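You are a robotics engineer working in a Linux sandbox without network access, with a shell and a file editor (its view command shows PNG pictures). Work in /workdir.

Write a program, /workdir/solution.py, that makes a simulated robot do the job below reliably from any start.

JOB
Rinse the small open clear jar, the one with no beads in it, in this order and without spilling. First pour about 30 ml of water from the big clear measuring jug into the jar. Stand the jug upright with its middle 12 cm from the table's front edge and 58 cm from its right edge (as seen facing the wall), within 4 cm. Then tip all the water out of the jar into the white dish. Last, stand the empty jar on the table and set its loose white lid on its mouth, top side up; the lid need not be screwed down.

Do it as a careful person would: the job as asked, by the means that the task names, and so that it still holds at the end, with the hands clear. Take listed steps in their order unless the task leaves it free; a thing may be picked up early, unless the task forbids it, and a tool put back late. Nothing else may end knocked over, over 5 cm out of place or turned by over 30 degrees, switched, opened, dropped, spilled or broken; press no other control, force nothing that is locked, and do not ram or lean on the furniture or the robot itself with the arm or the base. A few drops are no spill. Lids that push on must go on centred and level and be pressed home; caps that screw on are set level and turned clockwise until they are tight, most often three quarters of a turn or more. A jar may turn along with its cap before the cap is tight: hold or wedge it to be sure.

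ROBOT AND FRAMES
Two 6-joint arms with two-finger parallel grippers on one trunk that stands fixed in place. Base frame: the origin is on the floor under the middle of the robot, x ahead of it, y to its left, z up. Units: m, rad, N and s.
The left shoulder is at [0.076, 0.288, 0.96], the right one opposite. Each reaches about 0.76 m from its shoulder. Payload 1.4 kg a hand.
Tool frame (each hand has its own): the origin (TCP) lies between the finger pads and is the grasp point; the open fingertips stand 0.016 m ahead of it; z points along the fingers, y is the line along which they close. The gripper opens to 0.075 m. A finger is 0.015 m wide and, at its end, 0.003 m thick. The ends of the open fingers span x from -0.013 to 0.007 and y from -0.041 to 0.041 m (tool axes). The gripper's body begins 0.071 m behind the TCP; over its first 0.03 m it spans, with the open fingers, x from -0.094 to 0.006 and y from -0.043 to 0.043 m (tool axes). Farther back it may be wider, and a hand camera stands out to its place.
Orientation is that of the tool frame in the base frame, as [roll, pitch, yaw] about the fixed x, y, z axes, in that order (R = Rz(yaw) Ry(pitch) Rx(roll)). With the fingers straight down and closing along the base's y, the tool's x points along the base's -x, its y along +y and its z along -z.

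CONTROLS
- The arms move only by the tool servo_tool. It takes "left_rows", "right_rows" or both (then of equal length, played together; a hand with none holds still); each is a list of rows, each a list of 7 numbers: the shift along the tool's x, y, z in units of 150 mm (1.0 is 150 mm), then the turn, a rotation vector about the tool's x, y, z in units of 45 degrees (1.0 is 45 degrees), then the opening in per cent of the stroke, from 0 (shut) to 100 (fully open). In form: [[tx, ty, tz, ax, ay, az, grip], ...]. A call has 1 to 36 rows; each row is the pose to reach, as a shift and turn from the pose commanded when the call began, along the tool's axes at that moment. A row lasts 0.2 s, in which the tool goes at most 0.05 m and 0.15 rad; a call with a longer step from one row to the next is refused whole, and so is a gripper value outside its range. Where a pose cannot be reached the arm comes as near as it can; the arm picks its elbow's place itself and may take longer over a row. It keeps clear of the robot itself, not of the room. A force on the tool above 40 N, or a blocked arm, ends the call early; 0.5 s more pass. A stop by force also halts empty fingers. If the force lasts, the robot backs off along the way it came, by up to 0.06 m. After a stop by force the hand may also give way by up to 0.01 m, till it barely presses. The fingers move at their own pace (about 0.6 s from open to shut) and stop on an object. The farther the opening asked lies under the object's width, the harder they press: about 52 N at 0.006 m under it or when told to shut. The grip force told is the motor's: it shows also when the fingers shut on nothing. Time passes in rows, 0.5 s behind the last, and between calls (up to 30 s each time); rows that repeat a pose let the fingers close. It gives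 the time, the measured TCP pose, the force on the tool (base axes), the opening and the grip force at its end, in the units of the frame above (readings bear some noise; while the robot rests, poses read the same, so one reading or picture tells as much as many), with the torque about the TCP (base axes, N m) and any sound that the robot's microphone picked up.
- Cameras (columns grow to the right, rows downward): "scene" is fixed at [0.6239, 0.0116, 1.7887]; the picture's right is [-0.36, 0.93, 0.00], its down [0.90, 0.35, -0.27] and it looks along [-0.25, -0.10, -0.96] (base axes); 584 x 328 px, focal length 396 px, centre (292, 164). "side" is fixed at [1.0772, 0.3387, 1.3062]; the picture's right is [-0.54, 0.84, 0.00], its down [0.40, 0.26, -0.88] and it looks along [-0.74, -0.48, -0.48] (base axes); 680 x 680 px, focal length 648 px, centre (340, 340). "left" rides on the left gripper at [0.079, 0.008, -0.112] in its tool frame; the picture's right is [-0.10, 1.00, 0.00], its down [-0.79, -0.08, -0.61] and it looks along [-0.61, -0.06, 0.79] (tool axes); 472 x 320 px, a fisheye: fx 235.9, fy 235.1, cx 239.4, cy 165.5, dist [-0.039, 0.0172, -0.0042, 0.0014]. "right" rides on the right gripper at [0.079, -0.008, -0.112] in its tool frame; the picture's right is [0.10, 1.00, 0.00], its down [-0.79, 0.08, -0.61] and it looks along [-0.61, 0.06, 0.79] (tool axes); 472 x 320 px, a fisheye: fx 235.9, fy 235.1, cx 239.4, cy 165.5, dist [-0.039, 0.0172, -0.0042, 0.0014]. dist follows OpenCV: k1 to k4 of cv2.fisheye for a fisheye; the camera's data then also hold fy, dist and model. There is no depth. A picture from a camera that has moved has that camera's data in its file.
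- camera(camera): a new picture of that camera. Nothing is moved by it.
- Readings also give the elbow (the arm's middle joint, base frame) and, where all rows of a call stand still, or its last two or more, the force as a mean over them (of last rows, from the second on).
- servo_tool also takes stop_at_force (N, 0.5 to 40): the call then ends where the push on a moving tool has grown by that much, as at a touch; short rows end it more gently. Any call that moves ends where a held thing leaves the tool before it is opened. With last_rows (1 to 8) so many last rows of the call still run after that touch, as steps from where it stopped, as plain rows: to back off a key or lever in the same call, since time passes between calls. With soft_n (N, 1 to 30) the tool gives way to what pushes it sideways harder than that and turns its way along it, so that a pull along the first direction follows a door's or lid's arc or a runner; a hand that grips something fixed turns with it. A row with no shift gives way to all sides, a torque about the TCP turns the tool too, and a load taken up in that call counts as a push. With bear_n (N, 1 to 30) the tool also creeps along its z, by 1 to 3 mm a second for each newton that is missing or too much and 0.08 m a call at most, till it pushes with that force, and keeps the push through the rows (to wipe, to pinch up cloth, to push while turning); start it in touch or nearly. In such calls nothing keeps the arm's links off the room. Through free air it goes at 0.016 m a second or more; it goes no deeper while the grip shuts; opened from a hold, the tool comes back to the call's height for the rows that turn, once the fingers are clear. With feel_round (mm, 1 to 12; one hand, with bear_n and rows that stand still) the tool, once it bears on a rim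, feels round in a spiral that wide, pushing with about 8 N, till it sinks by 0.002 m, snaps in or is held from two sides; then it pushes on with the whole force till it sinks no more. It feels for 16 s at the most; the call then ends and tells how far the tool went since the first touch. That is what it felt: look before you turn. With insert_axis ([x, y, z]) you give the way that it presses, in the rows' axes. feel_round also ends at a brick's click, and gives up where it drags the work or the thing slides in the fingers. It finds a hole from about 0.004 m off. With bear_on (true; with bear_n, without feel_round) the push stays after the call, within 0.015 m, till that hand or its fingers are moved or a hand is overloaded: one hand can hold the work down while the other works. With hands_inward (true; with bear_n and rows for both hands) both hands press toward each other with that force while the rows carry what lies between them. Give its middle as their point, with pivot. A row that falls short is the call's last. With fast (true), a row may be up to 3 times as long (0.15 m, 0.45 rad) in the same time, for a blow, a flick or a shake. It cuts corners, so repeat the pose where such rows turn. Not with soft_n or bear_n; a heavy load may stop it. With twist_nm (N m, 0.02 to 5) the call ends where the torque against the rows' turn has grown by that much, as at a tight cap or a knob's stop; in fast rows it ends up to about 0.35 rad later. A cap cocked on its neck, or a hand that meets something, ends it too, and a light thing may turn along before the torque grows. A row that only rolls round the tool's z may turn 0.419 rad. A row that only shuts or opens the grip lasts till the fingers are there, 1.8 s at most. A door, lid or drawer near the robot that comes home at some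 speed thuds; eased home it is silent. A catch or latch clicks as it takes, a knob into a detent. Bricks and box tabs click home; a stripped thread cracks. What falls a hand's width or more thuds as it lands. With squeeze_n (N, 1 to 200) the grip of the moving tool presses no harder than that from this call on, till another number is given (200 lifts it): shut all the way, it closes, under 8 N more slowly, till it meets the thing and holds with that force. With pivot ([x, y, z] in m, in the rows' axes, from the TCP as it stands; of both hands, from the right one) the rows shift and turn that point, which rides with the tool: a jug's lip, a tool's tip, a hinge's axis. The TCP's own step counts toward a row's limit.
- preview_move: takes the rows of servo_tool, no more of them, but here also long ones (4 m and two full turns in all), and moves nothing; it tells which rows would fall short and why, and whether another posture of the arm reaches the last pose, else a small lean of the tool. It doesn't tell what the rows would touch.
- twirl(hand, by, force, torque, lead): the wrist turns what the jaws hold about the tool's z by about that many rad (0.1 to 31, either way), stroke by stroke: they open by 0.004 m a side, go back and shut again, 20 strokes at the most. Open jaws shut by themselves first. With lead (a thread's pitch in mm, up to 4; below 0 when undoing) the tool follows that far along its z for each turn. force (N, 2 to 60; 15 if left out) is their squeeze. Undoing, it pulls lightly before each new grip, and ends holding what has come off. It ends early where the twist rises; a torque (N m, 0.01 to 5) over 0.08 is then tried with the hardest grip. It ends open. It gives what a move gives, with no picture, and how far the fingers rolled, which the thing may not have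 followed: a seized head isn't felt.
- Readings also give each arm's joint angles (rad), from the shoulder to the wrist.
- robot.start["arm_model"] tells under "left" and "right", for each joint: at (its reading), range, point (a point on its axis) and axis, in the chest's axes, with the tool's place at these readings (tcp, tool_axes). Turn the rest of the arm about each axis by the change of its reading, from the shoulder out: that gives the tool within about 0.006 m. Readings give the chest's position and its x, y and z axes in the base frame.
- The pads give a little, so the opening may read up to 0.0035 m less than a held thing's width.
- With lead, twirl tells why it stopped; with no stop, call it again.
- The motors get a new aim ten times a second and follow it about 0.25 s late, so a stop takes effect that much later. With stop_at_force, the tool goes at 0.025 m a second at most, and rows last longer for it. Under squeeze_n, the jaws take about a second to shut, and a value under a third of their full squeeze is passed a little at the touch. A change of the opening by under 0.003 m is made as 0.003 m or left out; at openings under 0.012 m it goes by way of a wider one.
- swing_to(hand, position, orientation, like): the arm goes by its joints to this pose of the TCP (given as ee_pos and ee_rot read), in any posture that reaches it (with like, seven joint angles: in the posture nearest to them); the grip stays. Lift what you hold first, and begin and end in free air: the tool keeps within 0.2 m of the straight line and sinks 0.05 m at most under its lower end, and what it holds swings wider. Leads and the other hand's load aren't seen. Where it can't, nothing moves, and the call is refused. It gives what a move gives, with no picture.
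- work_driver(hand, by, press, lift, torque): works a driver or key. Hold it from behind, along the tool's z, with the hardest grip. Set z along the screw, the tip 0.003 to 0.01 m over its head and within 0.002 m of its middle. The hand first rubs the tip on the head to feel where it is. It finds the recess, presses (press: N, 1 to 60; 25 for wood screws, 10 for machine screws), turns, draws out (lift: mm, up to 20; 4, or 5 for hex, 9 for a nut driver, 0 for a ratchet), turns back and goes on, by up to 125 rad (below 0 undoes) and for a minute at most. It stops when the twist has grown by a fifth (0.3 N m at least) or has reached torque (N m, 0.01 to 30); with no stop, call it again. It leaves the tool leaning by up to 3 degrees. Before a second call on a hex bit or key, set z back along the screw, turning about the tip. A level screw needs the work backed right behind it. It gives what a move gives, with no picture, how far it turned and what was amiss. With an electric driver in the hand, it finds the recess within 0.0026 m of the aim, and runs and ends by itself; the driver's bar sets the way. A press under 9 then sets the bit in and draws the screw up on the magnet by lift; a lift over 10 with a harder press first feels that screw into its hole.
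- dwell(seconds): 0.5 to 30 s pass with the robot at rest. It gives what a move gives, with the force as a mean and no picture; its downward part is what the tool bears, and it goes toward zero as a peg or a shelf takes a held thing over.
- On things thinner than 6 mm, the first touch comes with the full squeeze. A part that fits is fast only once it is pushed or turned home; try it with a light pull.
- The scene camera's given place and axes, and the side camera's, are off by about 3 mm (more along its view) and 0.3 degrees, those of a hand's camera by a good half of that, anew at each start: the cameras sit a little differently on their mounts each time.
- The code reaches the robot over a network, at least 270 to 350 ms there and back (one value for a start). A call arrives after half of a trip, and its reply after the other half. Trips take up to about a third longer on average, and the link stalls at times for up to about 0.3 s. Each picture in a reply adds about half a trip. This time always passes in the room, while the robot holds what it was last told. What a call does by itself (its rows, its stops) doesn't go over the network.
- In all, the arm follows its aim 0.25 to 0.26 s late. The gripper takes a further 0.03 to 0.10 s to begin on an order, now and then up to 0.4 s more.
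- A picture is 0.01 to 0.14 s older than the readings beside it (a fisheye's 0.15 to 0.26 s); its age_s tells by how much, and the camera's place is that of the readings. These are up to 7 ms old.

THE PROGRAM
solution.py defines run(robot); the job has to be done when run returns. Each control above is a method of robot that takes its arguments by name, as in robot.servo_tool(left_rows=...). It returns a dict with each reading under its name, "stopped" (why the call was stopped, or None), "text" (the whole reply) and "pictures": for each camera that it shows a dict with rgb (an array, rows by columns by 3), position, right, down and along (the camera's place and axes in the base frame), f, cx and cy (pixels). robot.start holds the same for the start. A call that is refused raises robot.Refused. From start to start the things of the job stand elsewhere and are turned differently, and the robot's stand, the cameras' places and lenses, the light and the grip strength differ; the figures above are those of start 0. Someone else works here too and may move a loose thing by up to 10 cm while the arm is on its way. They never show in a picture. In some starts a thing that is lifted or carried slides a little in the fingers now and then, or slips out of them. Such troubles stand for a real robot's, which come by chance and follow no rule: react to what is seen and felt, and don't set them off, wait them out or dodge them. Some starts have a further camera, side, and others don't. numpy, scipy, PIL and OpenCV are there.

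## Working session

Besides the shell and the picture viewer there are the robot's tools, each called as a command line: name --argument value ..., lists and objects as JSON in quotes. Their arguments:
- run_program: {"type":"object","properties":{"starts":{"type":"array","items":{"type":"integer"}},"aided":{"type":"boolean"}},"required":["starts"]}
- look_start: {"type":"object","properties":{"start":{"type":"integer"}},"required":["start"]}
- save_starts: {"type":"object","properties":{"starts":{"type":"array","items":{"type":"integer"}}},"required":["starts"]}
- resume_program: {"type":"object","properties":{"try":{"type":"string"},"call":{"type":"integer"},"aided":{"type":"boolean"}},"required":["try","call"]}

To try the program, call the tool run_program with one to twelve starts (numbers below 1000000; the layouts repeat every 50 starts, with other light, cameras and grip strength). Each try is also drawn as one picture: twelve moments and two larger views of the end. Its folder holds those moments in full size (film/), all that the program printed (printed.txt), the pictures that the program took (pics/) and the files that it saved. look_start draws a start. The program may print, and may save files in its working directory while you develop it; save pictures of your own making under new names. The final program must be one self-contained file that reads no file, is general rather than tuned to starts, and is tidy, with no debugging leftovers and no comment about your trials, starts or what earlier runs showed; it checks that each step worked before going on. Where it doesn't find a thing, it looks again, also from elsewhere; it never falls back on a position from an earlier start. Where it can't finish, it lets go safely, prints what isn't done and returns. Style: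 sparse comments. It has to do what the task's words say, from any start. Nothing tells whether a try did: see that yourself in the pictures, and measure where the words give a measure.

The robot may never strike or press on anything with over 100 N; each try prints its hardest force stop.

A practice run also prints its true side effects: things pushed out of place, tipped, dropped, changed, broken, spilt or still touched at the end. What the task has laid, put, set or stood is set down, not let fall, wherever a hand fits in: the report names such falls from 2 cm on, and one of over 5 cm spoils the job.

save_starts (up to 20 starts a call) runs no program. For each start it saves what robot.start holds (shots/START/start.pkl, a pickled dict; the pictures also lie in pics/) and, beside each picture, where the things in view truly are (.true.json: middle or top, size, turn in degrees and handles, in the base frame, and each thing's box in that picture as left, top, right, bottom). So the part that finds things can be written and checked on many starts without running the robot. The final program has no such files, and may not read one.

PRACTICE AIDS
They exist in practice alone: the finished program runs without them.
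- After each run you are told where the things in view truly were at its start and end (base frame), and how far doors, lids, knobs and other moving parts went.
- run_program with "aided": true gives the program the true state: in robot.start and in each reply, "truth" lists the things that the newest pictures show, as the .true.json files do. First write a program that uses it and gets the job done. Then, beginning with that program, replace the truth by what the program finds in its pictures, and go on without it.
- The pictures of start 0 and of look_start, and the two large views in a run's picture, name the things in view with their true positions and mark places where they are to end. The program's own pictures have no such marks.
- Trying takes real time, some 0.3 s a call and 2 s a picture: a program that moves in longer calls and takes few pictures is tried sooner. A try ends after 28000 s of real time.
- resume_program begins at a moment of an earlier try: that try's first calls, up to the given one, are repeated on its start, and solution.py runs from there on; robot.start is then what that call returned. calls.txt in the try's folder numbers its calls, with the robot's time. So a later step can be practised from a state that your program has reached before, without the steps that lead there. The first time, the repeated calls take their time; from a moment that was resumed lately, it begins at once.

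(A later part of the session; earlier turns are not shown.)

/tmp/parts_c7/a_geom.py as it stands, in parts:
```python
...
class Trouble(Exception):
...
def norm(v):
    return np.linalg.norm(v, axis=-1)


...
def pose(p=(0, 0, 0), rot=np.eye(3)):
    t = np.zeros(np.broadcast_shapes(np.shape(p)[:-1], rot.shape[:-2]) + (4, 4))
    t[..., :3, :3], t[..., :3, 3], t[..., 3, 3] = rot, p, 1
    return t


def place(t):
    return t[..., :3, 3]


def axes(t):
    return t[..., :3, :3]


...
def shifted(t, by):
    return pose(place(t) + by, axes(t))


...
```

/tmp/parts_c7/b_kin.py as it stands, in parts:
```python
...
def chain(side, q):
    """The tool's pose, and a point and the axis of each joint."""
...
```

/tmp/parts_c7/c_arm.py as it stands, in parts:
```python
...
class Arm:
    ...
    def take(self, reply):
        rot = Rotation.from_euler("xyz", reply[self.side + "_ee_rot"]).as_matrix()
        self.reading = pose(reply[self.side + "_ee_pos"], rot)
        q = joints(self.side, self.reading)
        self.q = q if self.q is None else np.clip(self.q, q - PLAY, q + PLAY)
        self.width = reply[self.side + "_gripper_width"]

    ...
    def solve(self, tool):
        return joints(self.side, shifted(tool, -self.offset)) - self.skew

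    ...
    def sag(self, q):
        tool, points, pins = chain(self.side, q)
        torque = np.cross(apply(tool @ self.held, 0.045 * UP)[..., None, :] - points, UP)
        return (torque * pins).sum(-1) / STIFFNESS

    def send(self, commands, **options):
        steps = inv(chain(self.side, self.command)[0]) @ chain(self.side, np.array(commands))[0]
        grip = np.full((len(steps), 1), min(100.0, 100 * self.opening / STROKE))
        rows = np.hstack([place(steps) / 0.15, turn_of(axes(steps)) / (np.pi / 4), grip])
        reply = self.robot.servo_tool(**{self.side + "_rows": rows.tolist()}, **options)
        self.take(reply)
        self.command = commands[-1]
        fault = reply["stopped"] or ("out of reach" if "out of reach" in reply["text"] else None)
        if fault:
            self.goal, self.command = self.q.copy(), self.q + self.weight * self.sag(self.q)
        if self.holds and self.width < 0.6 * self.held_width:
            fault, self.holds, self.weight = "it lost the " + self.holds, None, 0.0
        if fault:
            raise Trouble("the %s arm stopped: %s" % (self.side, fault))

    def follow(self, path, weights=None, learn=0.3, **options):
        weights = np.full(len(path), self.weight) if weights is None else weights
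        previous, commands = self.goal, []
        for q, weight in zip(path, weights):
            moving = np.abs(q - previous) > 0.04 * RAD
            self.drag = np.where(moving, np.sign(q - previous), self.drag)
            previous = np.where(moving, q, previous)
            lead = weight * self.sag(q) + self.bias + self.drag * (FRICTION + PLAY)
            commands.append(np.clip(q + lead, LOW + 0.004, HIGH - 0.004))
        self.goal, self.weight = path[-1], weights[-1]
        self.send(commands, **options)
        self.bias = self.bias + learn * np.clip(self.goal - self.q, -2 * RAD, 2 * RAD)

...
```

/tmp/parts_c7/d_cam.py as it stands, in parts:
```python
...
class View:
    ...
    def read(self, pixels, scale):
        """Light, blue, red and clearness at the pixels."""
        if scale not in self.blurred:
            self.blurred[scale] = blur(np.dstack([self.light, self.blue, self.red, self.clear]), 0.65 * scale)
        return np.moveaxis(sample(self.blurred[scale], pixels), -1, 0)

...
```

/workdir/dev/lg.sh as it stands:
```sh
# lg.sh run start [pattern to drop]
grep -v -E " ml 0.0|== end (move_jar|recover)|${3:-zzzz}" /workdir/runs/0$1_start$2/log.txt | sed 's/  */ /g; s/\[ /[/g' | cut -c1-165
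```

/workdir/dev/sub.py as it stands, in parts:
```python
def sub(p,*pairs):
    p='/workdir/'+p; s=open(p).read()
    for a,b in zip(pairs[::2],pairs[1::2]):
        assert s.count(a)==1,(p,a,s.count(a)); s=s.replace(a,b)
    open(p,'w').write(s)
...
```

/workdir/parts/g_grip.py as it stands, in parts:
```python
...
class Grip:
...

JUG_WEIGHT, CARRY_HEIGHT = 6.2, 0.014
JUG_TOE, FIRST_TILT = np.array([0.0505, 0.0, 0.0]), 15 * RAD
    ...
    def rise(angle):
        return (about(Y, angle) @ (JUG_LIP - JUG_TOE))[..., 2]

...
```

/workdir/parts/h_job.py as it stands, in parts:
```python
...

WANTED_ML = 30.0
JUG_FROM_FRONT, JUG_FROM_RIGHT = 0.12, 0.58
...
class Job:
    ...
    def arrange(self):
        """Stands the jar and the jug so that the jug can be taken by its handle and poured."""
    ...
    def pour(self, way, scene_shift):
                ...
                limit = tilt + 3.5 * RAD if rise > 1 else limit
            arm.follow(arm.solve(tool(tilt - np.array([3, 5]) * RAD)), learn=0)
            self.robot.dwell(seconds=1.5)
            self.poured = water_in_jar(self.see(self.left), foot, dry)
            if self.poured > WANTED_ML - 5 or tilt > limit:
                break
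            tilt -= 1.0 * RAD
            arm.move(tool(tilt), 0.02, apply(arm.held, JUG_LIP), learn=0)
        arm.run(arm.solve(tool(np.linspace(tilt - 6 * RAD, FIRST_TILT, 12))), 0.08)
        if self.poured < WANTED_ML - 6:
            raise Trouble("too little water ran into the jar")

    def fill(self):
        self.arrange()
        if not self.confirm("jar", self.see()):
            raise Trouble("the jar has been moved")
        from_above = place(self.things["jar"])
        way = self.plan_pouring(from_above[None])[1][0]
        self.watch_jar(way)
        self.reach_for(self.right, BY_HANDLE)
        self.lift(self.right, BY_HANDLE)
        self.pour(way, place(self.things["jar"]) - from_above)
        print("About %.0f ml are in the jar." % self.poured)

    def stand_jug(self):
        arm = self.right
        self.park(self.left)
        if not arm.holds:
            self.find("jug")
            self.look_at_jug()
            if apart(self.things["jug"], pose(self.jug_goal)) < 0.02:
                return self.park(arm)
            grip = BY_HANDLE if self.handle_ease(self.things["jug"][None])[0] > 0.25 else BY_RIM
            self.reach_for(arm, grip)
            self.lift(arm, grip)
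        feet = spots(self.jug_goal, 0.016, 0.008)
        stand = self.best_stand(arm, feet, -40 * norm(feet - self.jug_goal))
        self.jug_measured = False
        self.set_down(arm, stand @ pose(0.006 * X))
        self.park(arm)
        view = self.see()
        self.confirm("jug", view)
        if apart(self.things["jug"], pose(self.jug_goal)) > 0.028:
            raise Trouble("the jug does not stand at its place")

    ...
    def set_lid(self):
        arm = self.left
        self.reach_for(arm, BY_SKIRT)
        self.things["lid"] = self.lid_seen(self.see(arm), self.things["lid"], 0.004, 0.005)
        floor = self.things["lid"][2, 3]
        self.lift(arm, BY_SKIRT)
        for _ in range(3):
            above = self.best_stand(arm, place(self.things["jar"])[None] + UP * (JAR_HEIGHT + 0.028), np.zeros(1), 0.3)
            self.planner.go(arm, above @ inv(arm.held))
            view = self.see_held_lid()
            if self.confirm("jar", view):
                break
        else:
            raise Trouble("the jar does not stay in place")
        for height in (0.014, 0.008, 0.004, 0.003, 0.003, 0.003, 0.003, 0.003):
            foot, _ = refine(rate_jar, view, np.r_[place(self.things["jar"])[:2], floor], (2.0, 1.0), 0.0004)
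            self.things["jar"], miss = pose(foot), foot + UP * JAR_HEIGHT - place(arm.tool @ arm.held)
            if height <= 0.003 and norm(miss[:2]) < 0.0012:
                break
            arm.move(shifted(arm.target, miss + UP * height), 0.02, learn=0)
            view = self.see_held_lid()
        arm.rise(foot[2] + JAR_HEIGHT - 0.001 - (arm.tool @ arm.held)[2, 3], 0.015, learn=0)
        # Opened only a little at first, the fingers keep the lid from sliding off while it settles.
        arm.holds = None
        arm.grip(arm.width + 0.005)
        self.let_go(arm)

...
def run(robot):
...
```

```bash
cd /workdir; cat > /tmp/e.py <<'P'
exec(open('dev/sub.py').read())
sub('parts/c_arm.py',
'''        if fault:
            self.goal, self.command = self.q.copy(), self.q + self.weight * self.sag(self.q)
        if self.holds and self.width < 0.6 * self.held_width:
            fault, self.holds, self.weight = "it lost the " + self.holds, None, 0.0
        if fault:
            raise Trouble("the %s arm stopped: %s" % (self.side, fault))
''','''        if self.holds and self.width < 0.6 * self.held_width:
            fault, self.holds, self.weight = "it lost the " + self.holds, None, 0.0
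        if fault:
            self.start_over(reply[self.side + "_joint angles"])
            raise Trouble("the %s arm stopped: %s" % (self.side, fault))

    def start_over(self, angles):
        """A stop leaves the commanded pose unknown, so it is given anew as an absolute one."""
        self.goal, self.bias = self.q.copy(), np.zeros(6)
        self.command = np.clip(self.q + self.weight * self.sag(self.q), LOW + 0.004, HIGH - 0.004)
        tool = chain(self.side, self.command)[0]
        orientation = Rotation.from_matrix(axes(tool)).as_euler("xyz").tolist()
        try:
            self.take(self.robot.swing_to(hand=self.side, position=place(tool).tolist(), orientation=orientation, like=list(angles)))
        except self.robot.Refused:
            self.command = self.goal
''')
sub('parts/g_grip.py','6.2, 0.014','6.2, 0.017')
sub('parts/h_job.py',
'''        arm.run(arm.solve(tool(np.linspace(tilt - 6 * RAD, FIRST_TILT, 12))), 0.08)
''','''        back = np.linspace(0, 1, 12)
        arm.run(arm.solve(shifted(tool(tilt - 6 * RAD + back * (FIRST_TILT + 6 * RAD - tilt)), np.outer(0.007 * back, UP))), 0.08)
''',
'''    def fill(self):
        self.arrange()
''','''    def fill(self):
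        if self.poured >= LEAST_ML:
            return
        self.arrange()
''',
'''        if self.poured < WANTED_ML - 6:
''','''        if self.poured < LEAST_ML:
''',
'WANTED_ML = 30.0','WANTED_ML, LEAST_ML = 30.0, 24.0',
'pose(self.jug_goal)) < 0.02:','pose(self.jug_goal)) < 0.024:',
'''            if height <= 0.003 and norm(miss[:2]) < 0.0012:
''','''            if height <= 0.003 and (norm(miss[:2]) < 0.0012 or miss[2] > 0.002):
''',
'''        arm.rise(foot[2] + JAR_HEIGHT - 0.001 - (arm.tool @ arm.held)[2, 3], 0.015, learn=0)
''','''        arm.rise(min(0, foot[2] + JAR_HEIGHT - 0.001 - (arm.tool @ arm.held)[2, 3]), 0.015, learn=0)
''')
P
python3 /tmp/e.py; export OMP_NUM_THREADS=1; bash dev/dryall.sh 2>&1 | cut -c1-170 | tail -60; dev/mk.sh hooks
```

```text
0 lRJlc; 1 Jlc; 2 RJlc; 3 RJlc; 4 lRJlc; 6 t296 p49 cpu4 jarl rim jug jarl (high jar 38) lid []
7 t301 p54 cpu4 jarl rim jug jarl (high jar 37) lid []
8 RJlc; 9 t306 p52 cpu4 jarl rim jug jarl (high jar 36) lid []
10 t301 p49 cpu3 jarl rim jug jarl (high jar 54) lid []
11 lRJlc; 12 RJlc; 13 RJlc; 14 Jlc; 15 t223 p46 cpu2 jug jarl (high jar 41) lid []
16 lRJlc; 17 lRJlc; 18 lJlc; 19 RJlc; 20 t280 p54 cpu4 rim jug jarl (high jar 47) lid []
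21 RJlc; 22 lJlc; 23 RJlc; 24 lRJlc; 25 lRJlc; 26 lJlc; 27 Jlc; 28 lRJlc; 29 RJlc; 30 lRJlc; 31 Jlc; 32 lJlc; 33 lRJlc; 34 t269 p48 cpu6 rim jug jarl (high jar 36) lid []
35 t296 p50 cpu4 jarl rim jug jarl (high jar 51) lid []
36 lJlc; 37 lJlc; 38 t277 p54 cpu3 rim jug jarl (high jar 45) lid []
39 lRJlc; 40 Jlc; 41 RJlc; 42 lJlc; 43 Jlc; 44 Jlc; 45 lRJlc; 46 t315 p54 cpu4 jarl rim jug jarl (high jar 37) lid []
47 t279 p49 cpu4 rim jug jarl (high jar 33) lid []
48 rRRJlc; 49 RJlc; 
1574 lines
```

run_program --starts '[10,11,12,13,14,15,16,17]' --aided true

```text
start 10: the program ran to its end; ended at 179 s after 55 calls; force stops 0; side effects: none; picture: runs/030_start10/film.png
truly, at the start (base frame, m): water jug middle [0.547, -0.223, 0.832], turned -49.0 degrees; spare bead jar middle [0.591, 0.091, 0.789], turned -119.0 degrees; work table top [0.75, 0.1, 0.76], turned -90.0 degrees; sorting dish middle [0.503, 0.348, 0.772], turned 33.0 degrees; jar lid middle [0.45, 0.2, 0.766], turned -90.0 degrees; sponge middle [0.68, -0.43, 0.776]; brass bangle middle [0.72, -0.32, 0.762], turned -90.0 degrees; steel bangle middle [0.75, -0.235, 0.762], turned -90.0 degrees; round-nose pliers handle middle [0.632, -0.005, 0.766], turned to -0.0 degrees (shut 0.0, open 15.0); round-nose pliers middle [0.657, -0.001, 0.766], turned -90.0 degrees
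truly, at the end (base frame, m): water jug middle [0.547, -0.223, 0.832], turned -49.0 degrees; spare bead jar middle [0.591, 0.091, 0.789], turned -119.0 degrees; work table top [0.75, 0.1, 0.76], turned -90.0 degrees; sorting dish middle [0.503, 0.348, 0.772], turned 33.0 degrees; jar lid middle [0.45, 0.2, 0.766], turned -90.0 degrees
truly, parts that move: round-nose pliers handle turns from 0 (shut) to 15 (open) degrees: -0 at the start, -0 to -0 on the way, -0 at the end
While pouring 30 ml into the jar: the jar is not where it was.
While pouring 30 ml into the jar: the jar is not where it was.
While pouring 30 ml into the jar: the jar was not found.
While pouring 30 ml into the jar: the jar is not where it was.
While pouring 30 ml into the jar: the jar is not where it was.
While pouring 30 ml into the jar: the jar was not found.
Not done: pouring 30 ml into the jar; standing the jug; emptying the jar into the dish; setting the lid on the jar.

start 11: the program ran to its end; ended at 560 s after 241 calls; force stops 0; side effects: none; picture: runs/030_start11/film.png
truly, at the start (base frame, m): water jug middle [0.473, -0.204, 0.832], turned -157.0 degrees; spare bead jar middle [0.608, 0.119, 0.789], turned 113.0 degrees; work table top [0.8, 0.1, 0.76], turned -90.0 degrees; sorting dish middle [0.623, 0.212, 0.772], turned -71.0 degrees; jar lid middle [0.5, 0.2, 0.766], turned -90.0 degrees; sponge middle [0.73, -0.43, 0.776]; brass bangle middle [0.77, -0.32, 0.762], turned -90.0 degrees; steel bangle middle [0.8, -0.235, 0.762], turned -90.0 degrees; round-nose pliers handle middle [0.682, -0.005, 0.766], turned to -0.0 degrees (shut 0.0, open 15.0); round-nose pliers middle [0.707, -0.001, 0.766], turned -90.0 degrees
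truly, at the end (base frame, m): water jug middle [0.526, -0.074, 0.832], turned -121.0 degrees; spare bead jar middle [0.537, 0.278, 0.789], turned 110.0 degrees; work table top [0.8, 0.1, 0.76], turned -90.0 degrees; sorting dish middle [0.623, 0.212, 0.772], turned -71.0 degrees; jar lid middle [0.537, 0.278, 0.818], turned -90.0 degrees
truly, parts that move: round-nose pliers handle turns from 0 (shut) to 15 (open) degrees: -0 at the start, -0 to -0 on the way, -0 at the end; flat-nose pliers handle turns from 0 (shut) to 24 (open) degrees: -0 at the start, -0 to -0 on the way, -0 at the end; kitchen scale tare button slides from 0 (shut) to 2 (open) mm: -0 at the start, -0 to -0 on the way, -0 at the end; bead drop turns from -125 (shut) to 125 (open) degrees: -101.1 at the start, -101.1 to -101.1 on the way, -101.1 at the end; bead drop turns from -125 (shut) to 125 (open) degrees: 101 at the start, 101 to 101 on the way, 101 at the end
While pouring 30 ml into the jar: the jug is not where it was.
While pouring 30 ml into the jar: the jug is not where it was.
While pouring 30 ml into the jar: the jug is not where it was.
While pouring 30 ml into the jar: the jug has slid too far in the fingers.
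About 28 ml are in the jar.
While setting the lid on the jar: the left arm stopped: it lost the lid.
Done.

start 12: the program ran to its end; ended at 362 s after 164 calls; force stops 0; side effects: spilled 8 ml or g; something was spilt; picture: runs/030_start12/film.png
truly, at the start (base frame, m): water jug middle [0.49, -0.288, 0.832], turned 82.0 degrees; spare bead jar middle [0.445, -0.008, 0.789], turned 129.0 degrees; work table top [0.75, 0.0, 0.76], turned -90.0 degrees; sorting dish middle [0.547, 0.191, 0.772], turned -22.0 degrees; jar lid middle [0.45, 0.1, 0.766], turned -90.0 degrees; sorting dish middle [0.68, 0.33, 0.772], turned -90.0 degrees; ear hook middle [0.692, 0.155, 0.761], turned -35.0 degrees; kitchen scale tare button middle [0.624, 0.565, 0.779], slid to -0.0 (shut 0.0, open 0.002); sponge middle [0.68, -0.53, 0.776]; ear hook middle [0.733, 0.137, 0.761], turned -151.0 degrees; ear hook middle [0.737, 0.141, 0.761], turned -1.0 degrees; ear hook middle [0.705, 0.076, 0.761], turned -29.0 degrees; sorting dish middle [0.76, 0.42, 0.772], turned -90.0 degrees; bead link middle [0.722, 0.063, 0.763], turned 66.0 degrees; ear hook middle [0.721, 0.05, 0.761], turned -5.0 degrees; ear hook middle [0.72, 0.045, 0.761], turned -92.0 degrees
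truly, at the end (base frame, m): water jug middle [0.474, -0.153, 0.832], turned -112.0 degrees; spare bead jar middle [0.428, 0.2, 0.789], turned -132.0 degrees; work table top [0.75, 0.0, 0.76], turned -90.0 degrees; sorting dish middle [0.547, 0.191, 0.772], turned -22.0 degrees; jar lid middle [0.428, 0.2, 0.818], turned -90.0 degrees
truly, parts that move: kitchen scale tare button slides from 0 (shut) to 2 (open) mm: -0 at the start, -0 to -0 on the way, -0 at the end; round-nose pliers handle turns from 0 (shut) to 15 (open) degrees: -0 at the start, -0 to -0 on the way, -0 at the end
About 28 ml are in the jar.
While standing the jug: the jug does not stand at its place.
Done.

start 13: the program ran to its end; ended at 351 s after 169 calls; force stops 0; side effects: none; picture: runs/030_start13/film.png
truly, at the start (base frame, m): water jug middle [0.539, -0.261, 0.832], turned 84.0 degrees; spare bead jar middle [0.491, 0.048, 0.789], turned 28.0 degrees; work table top [0.75, 0.05, 0.76], turned -90.0 degrees; sorting dish middle [0.587, 0.179, 0.772], turned -2.0 degrees; jar lid middle [0.45, 0.15, 0.766], turned -90.0 degrees
truly, at the end (base frame, m): water jug middle [0.472, -0.121, 0.832], turned -131.0 degrees; spare bead jar middle [0.494, 0.058, 0.789], turned -11.0 degrees; work table top [0.75, 0.05, 0.76], turned -90.0 degrees; sorting dish middle [0.587, 0.179, 0.772], turned -2.0 degrees; jar lid middle [0.494, 0.058, 0.818], turned -91.0 degrees
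truly, parts that move: kitchen scale tare button slides from 0 (shut) to 2 (open) mm: -0 at the start, -0 to -0 on the way, -0 at the end; round-nose pliers handle turns from 0 (shut) to 15 (open) degrees: -0 at the start, -0 to -0 on the way, -0 at the end; flat-nose pliers handle turns from 0 (shut) to 24 (open) degrees: -0 at the start, -0 to -0 on the way, -0 at the end; bead drop turns from -125 (shut) to 125 (open) degrees: -101.1 at the start, -101.1 to -101.1 on the way, -101.1 at the end
About 29 ml are in the jar.
Done.

start 14: the program ran to its end; ended at 296 s after 137 calls; force stops 0; side effects: none; picture: runs/030_start14/film.png
truly, at the start (base frame, m): water jug middle [0.565, -0.204, 0.832], turned 172.0 degrees; spare bead jar middle [0.347, 0.074, 0.789], turned 65.0 degrees; work table top [0.7, 0.05, 0.76], turned -90.0 degrees; sorting dish middle [0.48, 0.241, 0.772], turned -104.0 degrees; jar lid middle [0.4, 0.15, 0.766], turned -90.0 degrees; brass bangle middle [0.67, -0.37, 0.762], turned -90.0 degrees; sponge middle [0.63, -0.48, 0.776]; steel bangle middle [0.7, -0.285, 0.762], turned -90.0 degrees; round-nose pliers handle middle [0.582, -0.055, 0.766], turned to -0.0 degrees (shut 0.0, open 15.0); round-nose pliers middle [0.607, -0.051, 0.766], turned -90.0 degrees; gift box lid middle [0.82, -0.31, 0.781], turned -90.0 degrees; gift box middle [0.82, -0.31, 0.773], turned -90.0 degrees
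truly, at the end (base frame, m): water jug middle [0.418, -0.115, 0.832], turned -101.0 degrees; spare bead jar middle [0.381, 0.241, 0.789], turned 164.0 degrees; work table top [0.7, 0.05, 0.76], turned -90.0 degrees; sorting dish middle [0.48, 0.241, 0.772], turned -104.0 degrees; jar lid middle [0.381, 0.241, 0.818], turned -90.0 degrees; kitchen scale tare button middle [0.574, 0.615, 0.779], slid to -0.0 (shut 0.0, open 0.002)
truly, parts that move: round-nose pliers handle turns from 0 (shut) to 15 (open) degrees: -0 at the start, -0 to -0 on the way, -0 at the end; kitchen scale tare button slides from 0 (shut) to 2 (open) mm: -0 at the start, -0 to -0 on the way, -0 at the end; cleaner time key slides from 0 (shut) to 2 (open) mm: -0 at the start, -0 to -0 on the way, -0 at the end; cleaner start key slides from 0 (shut) to 2 (open) mm: -0 at the start, -0 to -0 on the way, -0 at the end; bead drop turns from -125 (shut) to 125 (open) degrees: -101.1 at the start, -101.1 to -101.1 on the way, -101.1 at the end; bead drop turns from -125 (shut) to 125 (open) degrees: -67.2 at the start, -67.2 to -67.2 on the way, -67.2 at the end; bead drop turns from -125 (shut) to 125 (open) degrees: -101.1 at the start, -101.1 to -101.1 on the way, -101.1 at the end; bead drop turns from -125 (shut) to 125 (open) degrees: 101 at the start, 101 to 101 on the way, 101 at the end
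About 25 ml are in the jar.
Done.

start 15: the program ran to its end; ended at 320 s after 161 calls; force stops 0; side effects: none; picture: runs/030_start15/film.png
truly, at the start (base frame, m): water jug middle [0.562, -0.225, 0.832], turned 164.0 degrees; spare bead jar middle [0.427, 0.022, 0.789], turned -174.0 degrees; work table top [0.75, 0.05, 0.76], turned -90.0 degrees; sorting dish middle [0.568, 0.174, 0.772], turned -139.0 degrees; jar lid middle [0.45, 0.15, 0.766], turned -90.0 degrees
truly, at the end (base frame, m): water jug middle [0.471, -0.11, 0.832], turned -109.0 degrees; spare bead jar middle [0.447, 0.242, 0.789], turned -65.0 degrees; work table top [0.75, 0.05, 0.76], turned -90.0 degrees; sorting dish middle [0.568, 0.174, 0.772], turned -139.0 degrees; jar lid middle [0.447, 0.242, 0.818], turned -90.0 degrees
truly, parts that move: round-nose pliers handle turns from 0 (shut) to 15 (open) degrees: -0 at the start, -0 to -0 on the way, -0 at the end; cleaner time key slides from 0 (shut) to 2 (open) mm: -0 at the start, -0 to -0 on the way, -0 at the end; cleaner start key slides from 0 (shut) to 2 (open) mm: -0 at the start, -0 to -0 on the way, -0 at the end; bead drop turns from -125 (shut) to 125 (open) degrees: -101.1 at the start, -101.1 to -101.1 on the way, -101.1 at the end; flat-nose pliers handle turns from 0 (shut) to 24 (open) degrees: -0 at the start, -0 to -0 on the way, -0 at the end; kitchen scale tare button slides from 0 (shut) to 2 (open) mm: -0 at the start, -0 to -0 on the way, -0 at the end
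About 27 ml are in the jar.
Done.

start 16: the program ran to its end; ended at 360 s after 171 calls; force stops 0; side effects: none; picture: runs/030_start16/film.png
truly, at the start (base frame, m): water jug middle [0.551, -0.129, 0.832], turned 89.0 degrees; spare bead jar middle [0.479, 0.055, 0.789], turned -169.0 degrees; work table top [0.8, 0.1, 0.76], turned -90.0 degrees; sorting dish middle [0.61, 0.218, 0.772], turned 40.0 degrees; jar lid middle [0.5, 0.2, 0.766], turned -90.0 degrees; sponge middle [0.73, -0.43, 0.776]; brass bangle middle [0.77, -0.32, 0.762], turned -90.0 degrees; steel bangle middle [0.8, -0.235, 0.762], turned -90.0 degrees; round-nose pliers handle middle [0.682, -0.005, 0.766], turned to -0.0 degrees (shut 0.0, open 15.0); round-nose pliers middle [0.707, -0.001, 0.766], turned -90.0 degrees
truly, at the end (base frame, m): water jug middle [0.509, -0.079, 0.832], turned -100.0 degrees; spare bead jar middle [0.47, 0.29, 0.789], turned 151.0 degrees; work table top [0.8, 0.1, 0.76], turned -90.0 degrees; sorting dish middle [0.61, 0.218, 0.772], turned 40.0 degrees; jar lid middle [0.47, 0.29, 0.818], turned -89.0 degrees
truly, parts that move: round-nose pliers handle turns from 0 (shut) to 15 (open) degrees: -0 at the start, -0 to -0 on the way, -0 at the end; cleaner time key slides from 0 (shut) to 2 (open) mm: -0 at the start, -0 to -0 on the way, -0 at the end; cleaner start key slides from 0 (shut) to 2 (open) mm: -0 at the start, -0 to -0 on the way, -0 at the end; bead drop turns from -125 (shut) to 125 (open) degrees: -101.1 at the start, -101.1 to -101.1 on the way, -101.1 at the end; bead drop turns from -125 (shut) to 125 (open) degrees: 101 at the start, 101 to 101 on the way, 101 at the end; bead drop turns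 from -125 (shut) to 125 (open) degrees: -101.1 at the start, -101.1 to -101.1 on the way, -101.1 at the end; bead drop turns from -125 (shut) to 144 (open) degrees: 135.7 at the start, 135.7 to 135.7 on the way, 135.7 at the end; bead drop turns from -125 (shut) to 125 (open) degrees: -114.6 at the start, -114.6 to -114.6 on the way, -114.6 at the end
About 30 ml are in the jar.
Done.

start 17: the program ran to its end; ended at 419 s after 182 calls; force stops 0; side effects: none; picture: runs/030_start17/film.png
truly, at the start (base frame, m): water jug middle [0.377, -0.216, 0.832], turned 54.0 degrees; spare bead jar middle [0.469, 0.164, 0.789], turned -50.0 degrees; work table top [0.7, 0.05, 0.76], turned -90.0 degrees; sorting dish middle [0.465, 0.332, 0.772], turned 63.0 degrees; jar lid middle [0.4, 0.15, 0.766], turned -90.0 degrees; brass bangle middle [0.67, -0.37, 0.762], turned -90.0 degrees; steel bangle middle [0.7, -0.285, 0.762], turned -90.0 degrees; sponge middle [0.63, -0.48, 0.776]; round-nose pliers handle middle [0.582, -0.055, 0.766], turned to -0.0 degrees (shut 0.0, open 15.0); round-nose pliers middle [0.607, -0.051, 0.766], turned -90.0 degrees; gift box lid middle [0.82, -0.31, 0.781], turned -90.0 degrees; gift box middle [0.82, -0.31, 0.773], turned -90.0 degrees; heart charm middle [0.8, -0.122, 0.77], turned 20.0 degrees; cleaner time key middle [0.836, -0.444, 0.802], slid to -0.0 (shut 0.0, open 0.002); heart charm middle [0.834, -0.145, 0.77], turned -65.0 degrees; phone middle [0.822, -0.104, 0.764], turned -105.0 degrees
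truly, at the end (base frame, m): water jug middle [0.408, -0.118, 0.832], turned -119.0 degrees; spare bead jar middle [0.459, 0.075, 0.789], turned -50.0 degrees; work table top [0.7, 0.05, 0.76], turned -90.0 degrees; sorting dish middle [0.465, 0.332, 0.772], turned 63.0 degrees; jar lid middle [0.4, 0.15, 0.766], turned -90.0 degrees; kitchen scale tare button middle [0.574, 0.615, 0.779], slid to -0.0 (shut 0.0, open 0.002)
truly, parts that move: round-nose pliers handle turns from 0 (shut) to 15 (open) degrees: -0 at the start, -0 to -0 on the way, -0 at the end; cleaner time key slides from 0 (shut) to 2 (open) mm: -0 at the start, -0 to -0 on the way, -0 at the end; bead drop turns from -125 (shut) to 125 (open) degrees: -101.1 at the start, -101.1 to -101.1 on the way, -101.1 at the end; bead drop turns from -125 (shut) to 125 (open) degrees: 101 at the start, 101 to 101 on the way, 101 at the end; bead drop turns from -125 (shut) to 125 (open) degrees: -67.2 at the start, -67.2 to -67.2 on the way, -67.2 at the end; kitchen scale tare button slides from 0 (shut) to 2 (open) mm: -0 at the start, -0 to -0 on the way, -0 at the end; cleaner start key slides from 0 (shut) to 2 (open) mm: -0 at the start, -0 to -0 on the way, -0 at the end; flat-nose pliers handle turns from 0 (shut) to 24 (open) degrees: -0 at the start, -0 to -0 on the way, -0 at the end
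About 30 ml are in the jar.
While emptying the jar into the dish: the jar is not where it was.
While emptying the jar into the dish: the jar is not where it was.
While emptying the jar into the dish: the jar is not where it was.
While emptying the jar into the dish: the jar is not where it was.
While emptying the jar into the dish: the jar is not where it was.
While emptying the jar into the dish: the jar is not where it was.
Not done: emptying the jar into the dish; setting the lid on the jar.
```

```bash
cd /workdir; echo 10; bash dev/lg.sh 30 10 | head -20; echo 17;  bash dev/lg.sh 30 17 "watch_jug|aside| ml " | sed -n 1,50p; cat parts/d_cam.py
```

```text
10
14 t33 survey {'jar': [6.0, -8.0, 0.0], 'lid': [7.0, -7.0, -0.0], 'dish': [7.0, -7.0, -1.0], 'jug': [5.0, -10.0, 1.0]}
14 t33 skew [0.9 1.2 2. ] [5.1 1.6 0.3] edges 0.355 -0.642
16 t40 confirm jug True 0.57 [5.2 1.2 -1. ]
18 t44 confirm jug True 0.61 [4.1 2.4 -4. ]
18 t44 jug [4.1 0.4 0.2] yaw -1.2 level 0.0351 onset 62.2
21 t57 TROUBLE in confirm : the jar is not where it was
23 t65 survey {'jar': [6.0, -8.0, 0.0], 'lid': [7.0, -7.0, -0.0], 'dish': [7.0, -7.0, -1.0], 'jug': [4.0, 0.0, 0.0]}
25 t73 TROUBLE in confirm : the jar is not where it was
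27 t81 survey {'lid': [7.0, -7.0, -0.0], 'dish': [7.0, -7.0, -1.0], 'jug': [4.0, 0.0, 0.0]}
36 t114 TROUBLE in fill : the jar was not found
37 t114 survey {'lid': [7.0, -7.0, -0.0], 'dish': [7.0, -7.0, -1.0], 'jug': [4.0, 0.0, 0.0], 'jar': [6.0, -7.0, 0.0]}
39 t122 TROUBLE in confirm : the jar is not where it was
41 t130 survey {'lid': [7.0, -7.0, -0.0], 'dish': [7.0, -7.0, -1.0], 'jug': [4.0, 0.0, 0.0], 'jar': [6.0, -7.0, 0.0]}
43 t138 TROUBLE in confirm : the jar is not where it was
45 t146 survey {'lid': [7.0, -7.0, -0.0], 'dish': [7.0, -7.0, -1.0], 'jug': [4.0, 0.0, 0.0]}
54 t178 TROUBLE in fill : the jar was not found
55 t178 survey {'lid': [7.0, -7.0, -0.0], 'dish': [7.0, -7.0, -1.0], 'jug': [4.0, 0.0, 0.0], 'jar': [6.0, -8.0, -0.0]}
17
14 t33 survey {'jar': [-2.0, -0.0, 0.0], 'lid': [-2.0, -0.0, -0.0], 'dish': [-3.0, -0.0, -1.0], 'jug': [-2.0, -4.0, 0.0]}
14 t33 skew [0.2 3.4 -2.5] [1.1 3.1 -0.3] edges 0.298 -0.696
16 t40 confirm jug True 0.63 [-0.1 -2.4 -1.3]
18 t44 confirm jug True 0.63 [-3. -2.9 -2.5]
18 t44 jug [-1.9 -1.6 -0.2] yaw 1.0 level 0.0353 onset 62.2
21 t55 confirm jar True 0.51 [3.6 -2.1 -0.3]
22 t59 reach jar track [-0.8 -0.7 0.5]
24 t64 lift jar left w 0.0452 weight 0.0 track [-2.1 0.1 -3.8]
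28 t72 set_down [463. 70. 760.]
32 t88 reach jug track [-0.4 1. 0.9]
35 t94 lift jug right w 0.0047 weight 5.4 track [-1.1 -0.1 1.2]
41 t116 set_down [456.6 -229.4 759.3]
43 t122 confirm jug True 0.59 [0. -1. -0.3]
45 t126 confirm jug True 0.62 [-1.9 -1.5 -2.4]
45 t126 jug [-2.7 -0.4 0.1] yaw -0.9 level 0.0368 onset 61.8
45 t126 == end turn_jug
48 t136 reach jug track [0.9 -1.5 0.7]
51 t141 lift jug right w 0.0042 weight 5.5 track [1. -2.2 3.2]
56 t152 set_down [481.6 -190.4 759.6]
58 t157 confirm jug True 0.59 [-0.3 1.3 -0.9]
60 t161 confirm jug True 0.60 [-2.6 -1.8 -1.8]
60 t161 jug [-2.6 0.2 0.6] yaw 0.1 level 0.0363 onset 61.8
60 t161 == end turn_jug
62 t167 confirm jar True 0.59 [-2.4 -0.1 0.1]
64 t174 confirm jar True 0.42 [5.2 -4.7 -1. ]
66 t178 confirm jar True 0.40 [6.2 -5. -0.2]
66 t178 watch_jar [5.5 -4.4 0.2]
69 t188 reach jug track [-1. -1.5 -0.6]
72 t194 lift jug right w 0.0196 weight 6.4 track [2.4 -1.3 3.3]
130 t262 == end fill
138 t283 set_down [421. -110.8 760. ]
140 t291 confirm jug True 0.81 [-2.4 -1.1 0.5]
140 t291 == end stand_jug
142 t296 confirm dish True 0.58 [-1.2 0.7 1.7]
144 t301 TROUBLE in confirm : the jar is not where it was
146 t308 survey {'lid': [-2.0, -0.0, -0.0], 'dish': [-1.0, 1.0, 2.0], 'jar': [6.0, -5.0, 0.0], 'jug': [-2.0, -1.0, 1.0]}
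148 t314 confirm dish True 0.59 [-2. -0. 3.]
150 t320 TROUBLE in confirm : the jar is not where it was
152 t327 survey {'lid': [-2.0, -0.0, -0.0], 'dish': [-2.0, -0.0, 3.0], 'jug': [-2.0, -1.0, 1.0]}
157 t342 confirm dish True 0.58 [-1.8 0.5 2.6]
159 t347 TROUBLE in confirm : the jar is not where it was
161 t354 survey {'lid': [-2.0, -0.0, -0.0], 'dish': [-2.0, 0.0, 3.0], 'jug': [-2.0, -1.0, 1.0], 'jar': [3.0, -6.0, 0.0]}
163 t360 confirm dish True 0.58 [-1.7 0.7 2.9]
165 t366 TROUBLE in confirm : the jar is not where it was
167 t373 survey {'lid': [-2.0, -0.0, -0.0], 'dish': [-2.0, 1.0, 3.0], 'jug': [-2.0, -1.0, 1.0]}
172 t388 confirm dish True 0.58 [-1.6 0.7 3.1]
174 t393 TROUBLE in confirm : the jar is not where it was
176 t400 survey {'lid': [-2.0, -0.0, -0.0], 'dish': [-2.0, 1.0, 3.0], 'jug': [-2.0, -1.0, 1.0], 'jar': [2.0, -5.0, 1.0]}
178 t406 confirm dish True 0.58 [-1.3 0.6 2.8]
180 t411 TROUBLE in confirm : the jar is not where it was
# ----------------------------------------------------------------- cameras

FAINT, SHARP = 0.008, 0.7


def blur(image, sigma):
    return cv2.GaussianBlur(image, (0, 0), sigma)


def sample(image, pixels):
    flat = np.clip(pixels.reshape(-1, 2), -1e4, 1e4).astype(np.float32)
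    rows = np.resize(flat, (-(-len(flat) // 512), 512, 2))
    values = cv2.remap(image, rows, None, cv2.INTER_LINEAR, borderMode=cv2.BORDER_REPLICATE)
    return values.reshape((-1,) + image.shape[2:])[:len(flat)].reshape(pixels.shape[:-1] + image.shape[2:])


class View:
    """One picture with its camera model; `at` is the camera's pose."""

    def __init__(self, picture, arm=None):
        self.rgb = picture["rgb"]
        rot = np.array([picture["right"], picture["down"], picture["along"]], float).T
        self.at = pose(picture["position"], Rotation.from_matrix(rot).as_matrix())
        self.focal = np.array([picture["f"], picture.get("fy", picture["f"])])
        self.centre = np.array([picture["cx"], picture["cy"]])
        self.dist = picture.get("dist")
        red, green, blue = np.moveaxis(np.log(self.rgb.astype(np.float32) + 12), -1, 0)
        self.light, self.blue, self.red = (red + green + blue) / 3, blue - red, red - (green + blue) / 2
        self.clear = np.pad(np.ones(np.array(red.shape) - 6, np.float32), 3)
        self.blurred = {}
        if arm:
            self.q, self.mount = arm.q, inv(arm.reading) @ self.at
            self.mask_hand(arm.reading, arm.width)
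            self.at = arm.tool @ self.mount

    def mask_hand(self, tool, width):
        finger = np.array([[x, width / 2 + y, z] for x, z, thick in
                           ((0.008, 0.018, 0.005), (-0.012, 0.018, 0.005), (0.008, -0.03, 0.014), (0.008, -0.072, 0.028), (-0.09, -0.072, 0.028))
                           for y in (-0.002, thick)])
        body = vec(*combinations((0.01, -0.094), (-0.055, 0.055), (-0.066, -0.15)))
        for part in (finger, finger * [1, -1, 1], body):
            hull = cv2.convexHull(np.round(self.project(apply(tool, part))).astype(np.int32))
            cv2.fillConvexPoly(self.clear, hull, 0)
        rows, columns = np.indices(self.clear.shape)
        self.clear[norm(vec(columns, rows) - self.centre) > 1.06 * self.focal[0]] = 0

    def mask_balls(self, centres, radii):
        sizes = radii * self.focal[0] / norm(centres - place(self.at))
        ahead = (centres - place(self.at)) @ self.at[:3, 2] > radii
        for pixel, size in zip(self.project(centres)[ahead].clip(-1e4, 1e4), sizes[ahead]):
            cv2.circle(self.clear, (int(pixel[0]), int(pixel[1])), int(size) + 2, 0, -1)

    def stretch(self, angle):
        a2, k = angle * angle, self.dist
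        return 1 + a2 * (k[0] + a2 * (k[1] + a2 * (k[2] + a2 * k[3])))

    def project(self, points):
        p = (points - place(self.at)) @ axes(self.at)
        if self.dist is None:
            return p[..., :2] / np.maximum(p[..., 2:], 1e-6) * self.focal + self.centre
        r = np.hypot(p[..., 0], p[..., 1]) + 1e-12
        angle = np.arctan2(r, p[..., 2])
        return p[..., :2] * (angle * self.stretch(angle) / r)[..., None] * self.focal + self.centre

    def rays(self, pixels):
        """Directions in the camera's own axes."""
        m = (pixels - self.centre) / self.focal
        r = norm(m) + 1e-12
        angle = np.arctan(r) if self.dist is None else r
        for _ in range(0 if self.dist is None else 6):
            angle = r / self.stretch(angle)
        return np.concatenate([m * (np.sin(angle) / r)[..., None], np.cos(angle)[..., None]], -1)

    def onto_plane(self, point, anchor, normal):
        """The shift along the line of sight that takes a point into a plane."""
        sight = point - place(self.at)
        return sight * ((anchor - point) @ normal) / (sight @ normal)

    def read(self, pixels, scale):
        """Light, blue, red and clearness at the pixels."""
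        if scale not in self.blurred:
            self.blurred[scale] = blur(np.dstack([self.light, self.blue, self.red, self.clear]), 0.65 * scale)
        return np.moveaxis(sample(self.blurred[scale], pixels), -1, 0)

    def across(self, curves, scale):
        """Reads just inside, on and just outside curves that run anticlockwise."""
        pixels = self.project(curves).astype(np.float32)
        outward = unit(np.gradient(pixels, axis=-2))[..., ::-1] * np.float32([-1.6 * scale, 1.6 * scale])
        return [self.read(pixels + side * outward, scale) for side in (-1, 0, 1)]

    def follows(self, curves, scale):
        """How well edges of either sign, however faint, run along the curves; clutter gives about 0."""
        if -scale not in self.blurred:
            smooth = blur(self.light, 0.9)
            slope = (cv2.Scharr(smooth, -1, 1, 0) + 1j * cv2.Scharr(smooth, -1, 0, 1)) / 32
            field = slope ** 2 / (np.abs(slope) ** 2 + FAINT ** 2) * cv2.erode(self.clear, np.ones((7, 7)))
            field = np.dstack([field.real, field.imag]).astype(np.float32)
            self.blurred[-scale] = blur(field, 0.7 * scale) - SHARP * blur(field, 2 + 2 * scale)
        pixels = self.project(curves)
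        u, v = np.moveaxis(unit(np.gradient(pixels, axis=-2)), -1, 0)
        return (sample(self.blurred[-scale], pixels) * vec(v * v - u * u, -2 * u * v)).sum(-1)


def maximise(score, start, steps, rounds=12, tries=80):
    """A shrinking random search; `score` rates a stack of parameter sets."""
    random = np.random.default_rng(0)
    middle, spread = np.array(start, float), np.diag(np.array(steps, float))
    best, best_score = middle, -np.inf
    for _ in range(rounds):
        trials = middle + random.normal(size=(tries, len(middle))) @ spread
        trials[0] = best
        scores = score(trials)
        order = np.argsort(-scores)[:tries // 6]
        best, best_score = trials[order[0]], scores[order[0]]
        away = trials[order] - middle
        spread = np.linalg.cholesky(0.75 * away.T @ away / len(order) + 0.2 * spread.T @ spread + 1e-16 * np.eye(len(middle))).T
        middle = trials[order].mean(0)
    return best, best_score


def straight_edges(view):
    """Rays to straight edges and the normals of their planes, in the tool's axes."""
    smooth = blur(view.light, 1.0)
    gx, gy = cv2.Scharr(smooth, -1, 1, 0) / 32, cv2.Scharr(smooth, -1, 0, 1) / 32
    a, b, power = (blur(m, 3.0) for m in (gx * gx - gy * gy, 2 * gx * gy, gx * gx + gy * gy))
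    straight = np.hypot(a, b) / (power + 1e-9)
    found = (straight > 0.8) & (gx * gx + gy * gy > np.maximum(power, 0.007 ** 2))
    rows, columns = np.nonzero(found & (cv2.erode(view.clear, np.ones((11, 11))) > 0))
    pixels, angle = vec(columns, rows), np.arctan2(b, a)[rows, columns] / 2
    rays = view.rays(pixels)
    normals = unit(np.cross(rays, view.rays(pixels + vec(-np.sin(angle), np.cos(angle)))))
    return rays @ axes(view.mount).T, normals @ axes(view.mount).T, (straight[rows, columns] - 0.78) / 0.2


def wrist_skew(views):
    """The wrist offsets under which the room's edges run along the base's axes."""
    edges = [(view.q, *straight_edges(view)) for view in views]

    def agreement(trials, width):
        total = 0
        for q, rays, normals, weights in edges:
            rot = np.swapaxes(hand_axes(q + np.pad(trials, ((0, 0), (3, 0)))), -1, -2)
            miss = ((normals @ rot) ** 2 / np.maximum(1 - (rays @ rot) ** 2, 0.05)).min(-1)
            total = total + np.exp(-miss / (2 * width ** 2)) @ weights
        return total

    rough, _ = maximise(lambda t: agreement(t, 3 * RAD), np.zeros(3), [3 * RAD] * 3, 4, 60)
    fine, _ = maximise(lambda t: agreement(t, 1.2 * RAD), rough, [0.8 * RAD] * 3, 7, 36)
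    return np.r_[0, 0, 0, fine]
```

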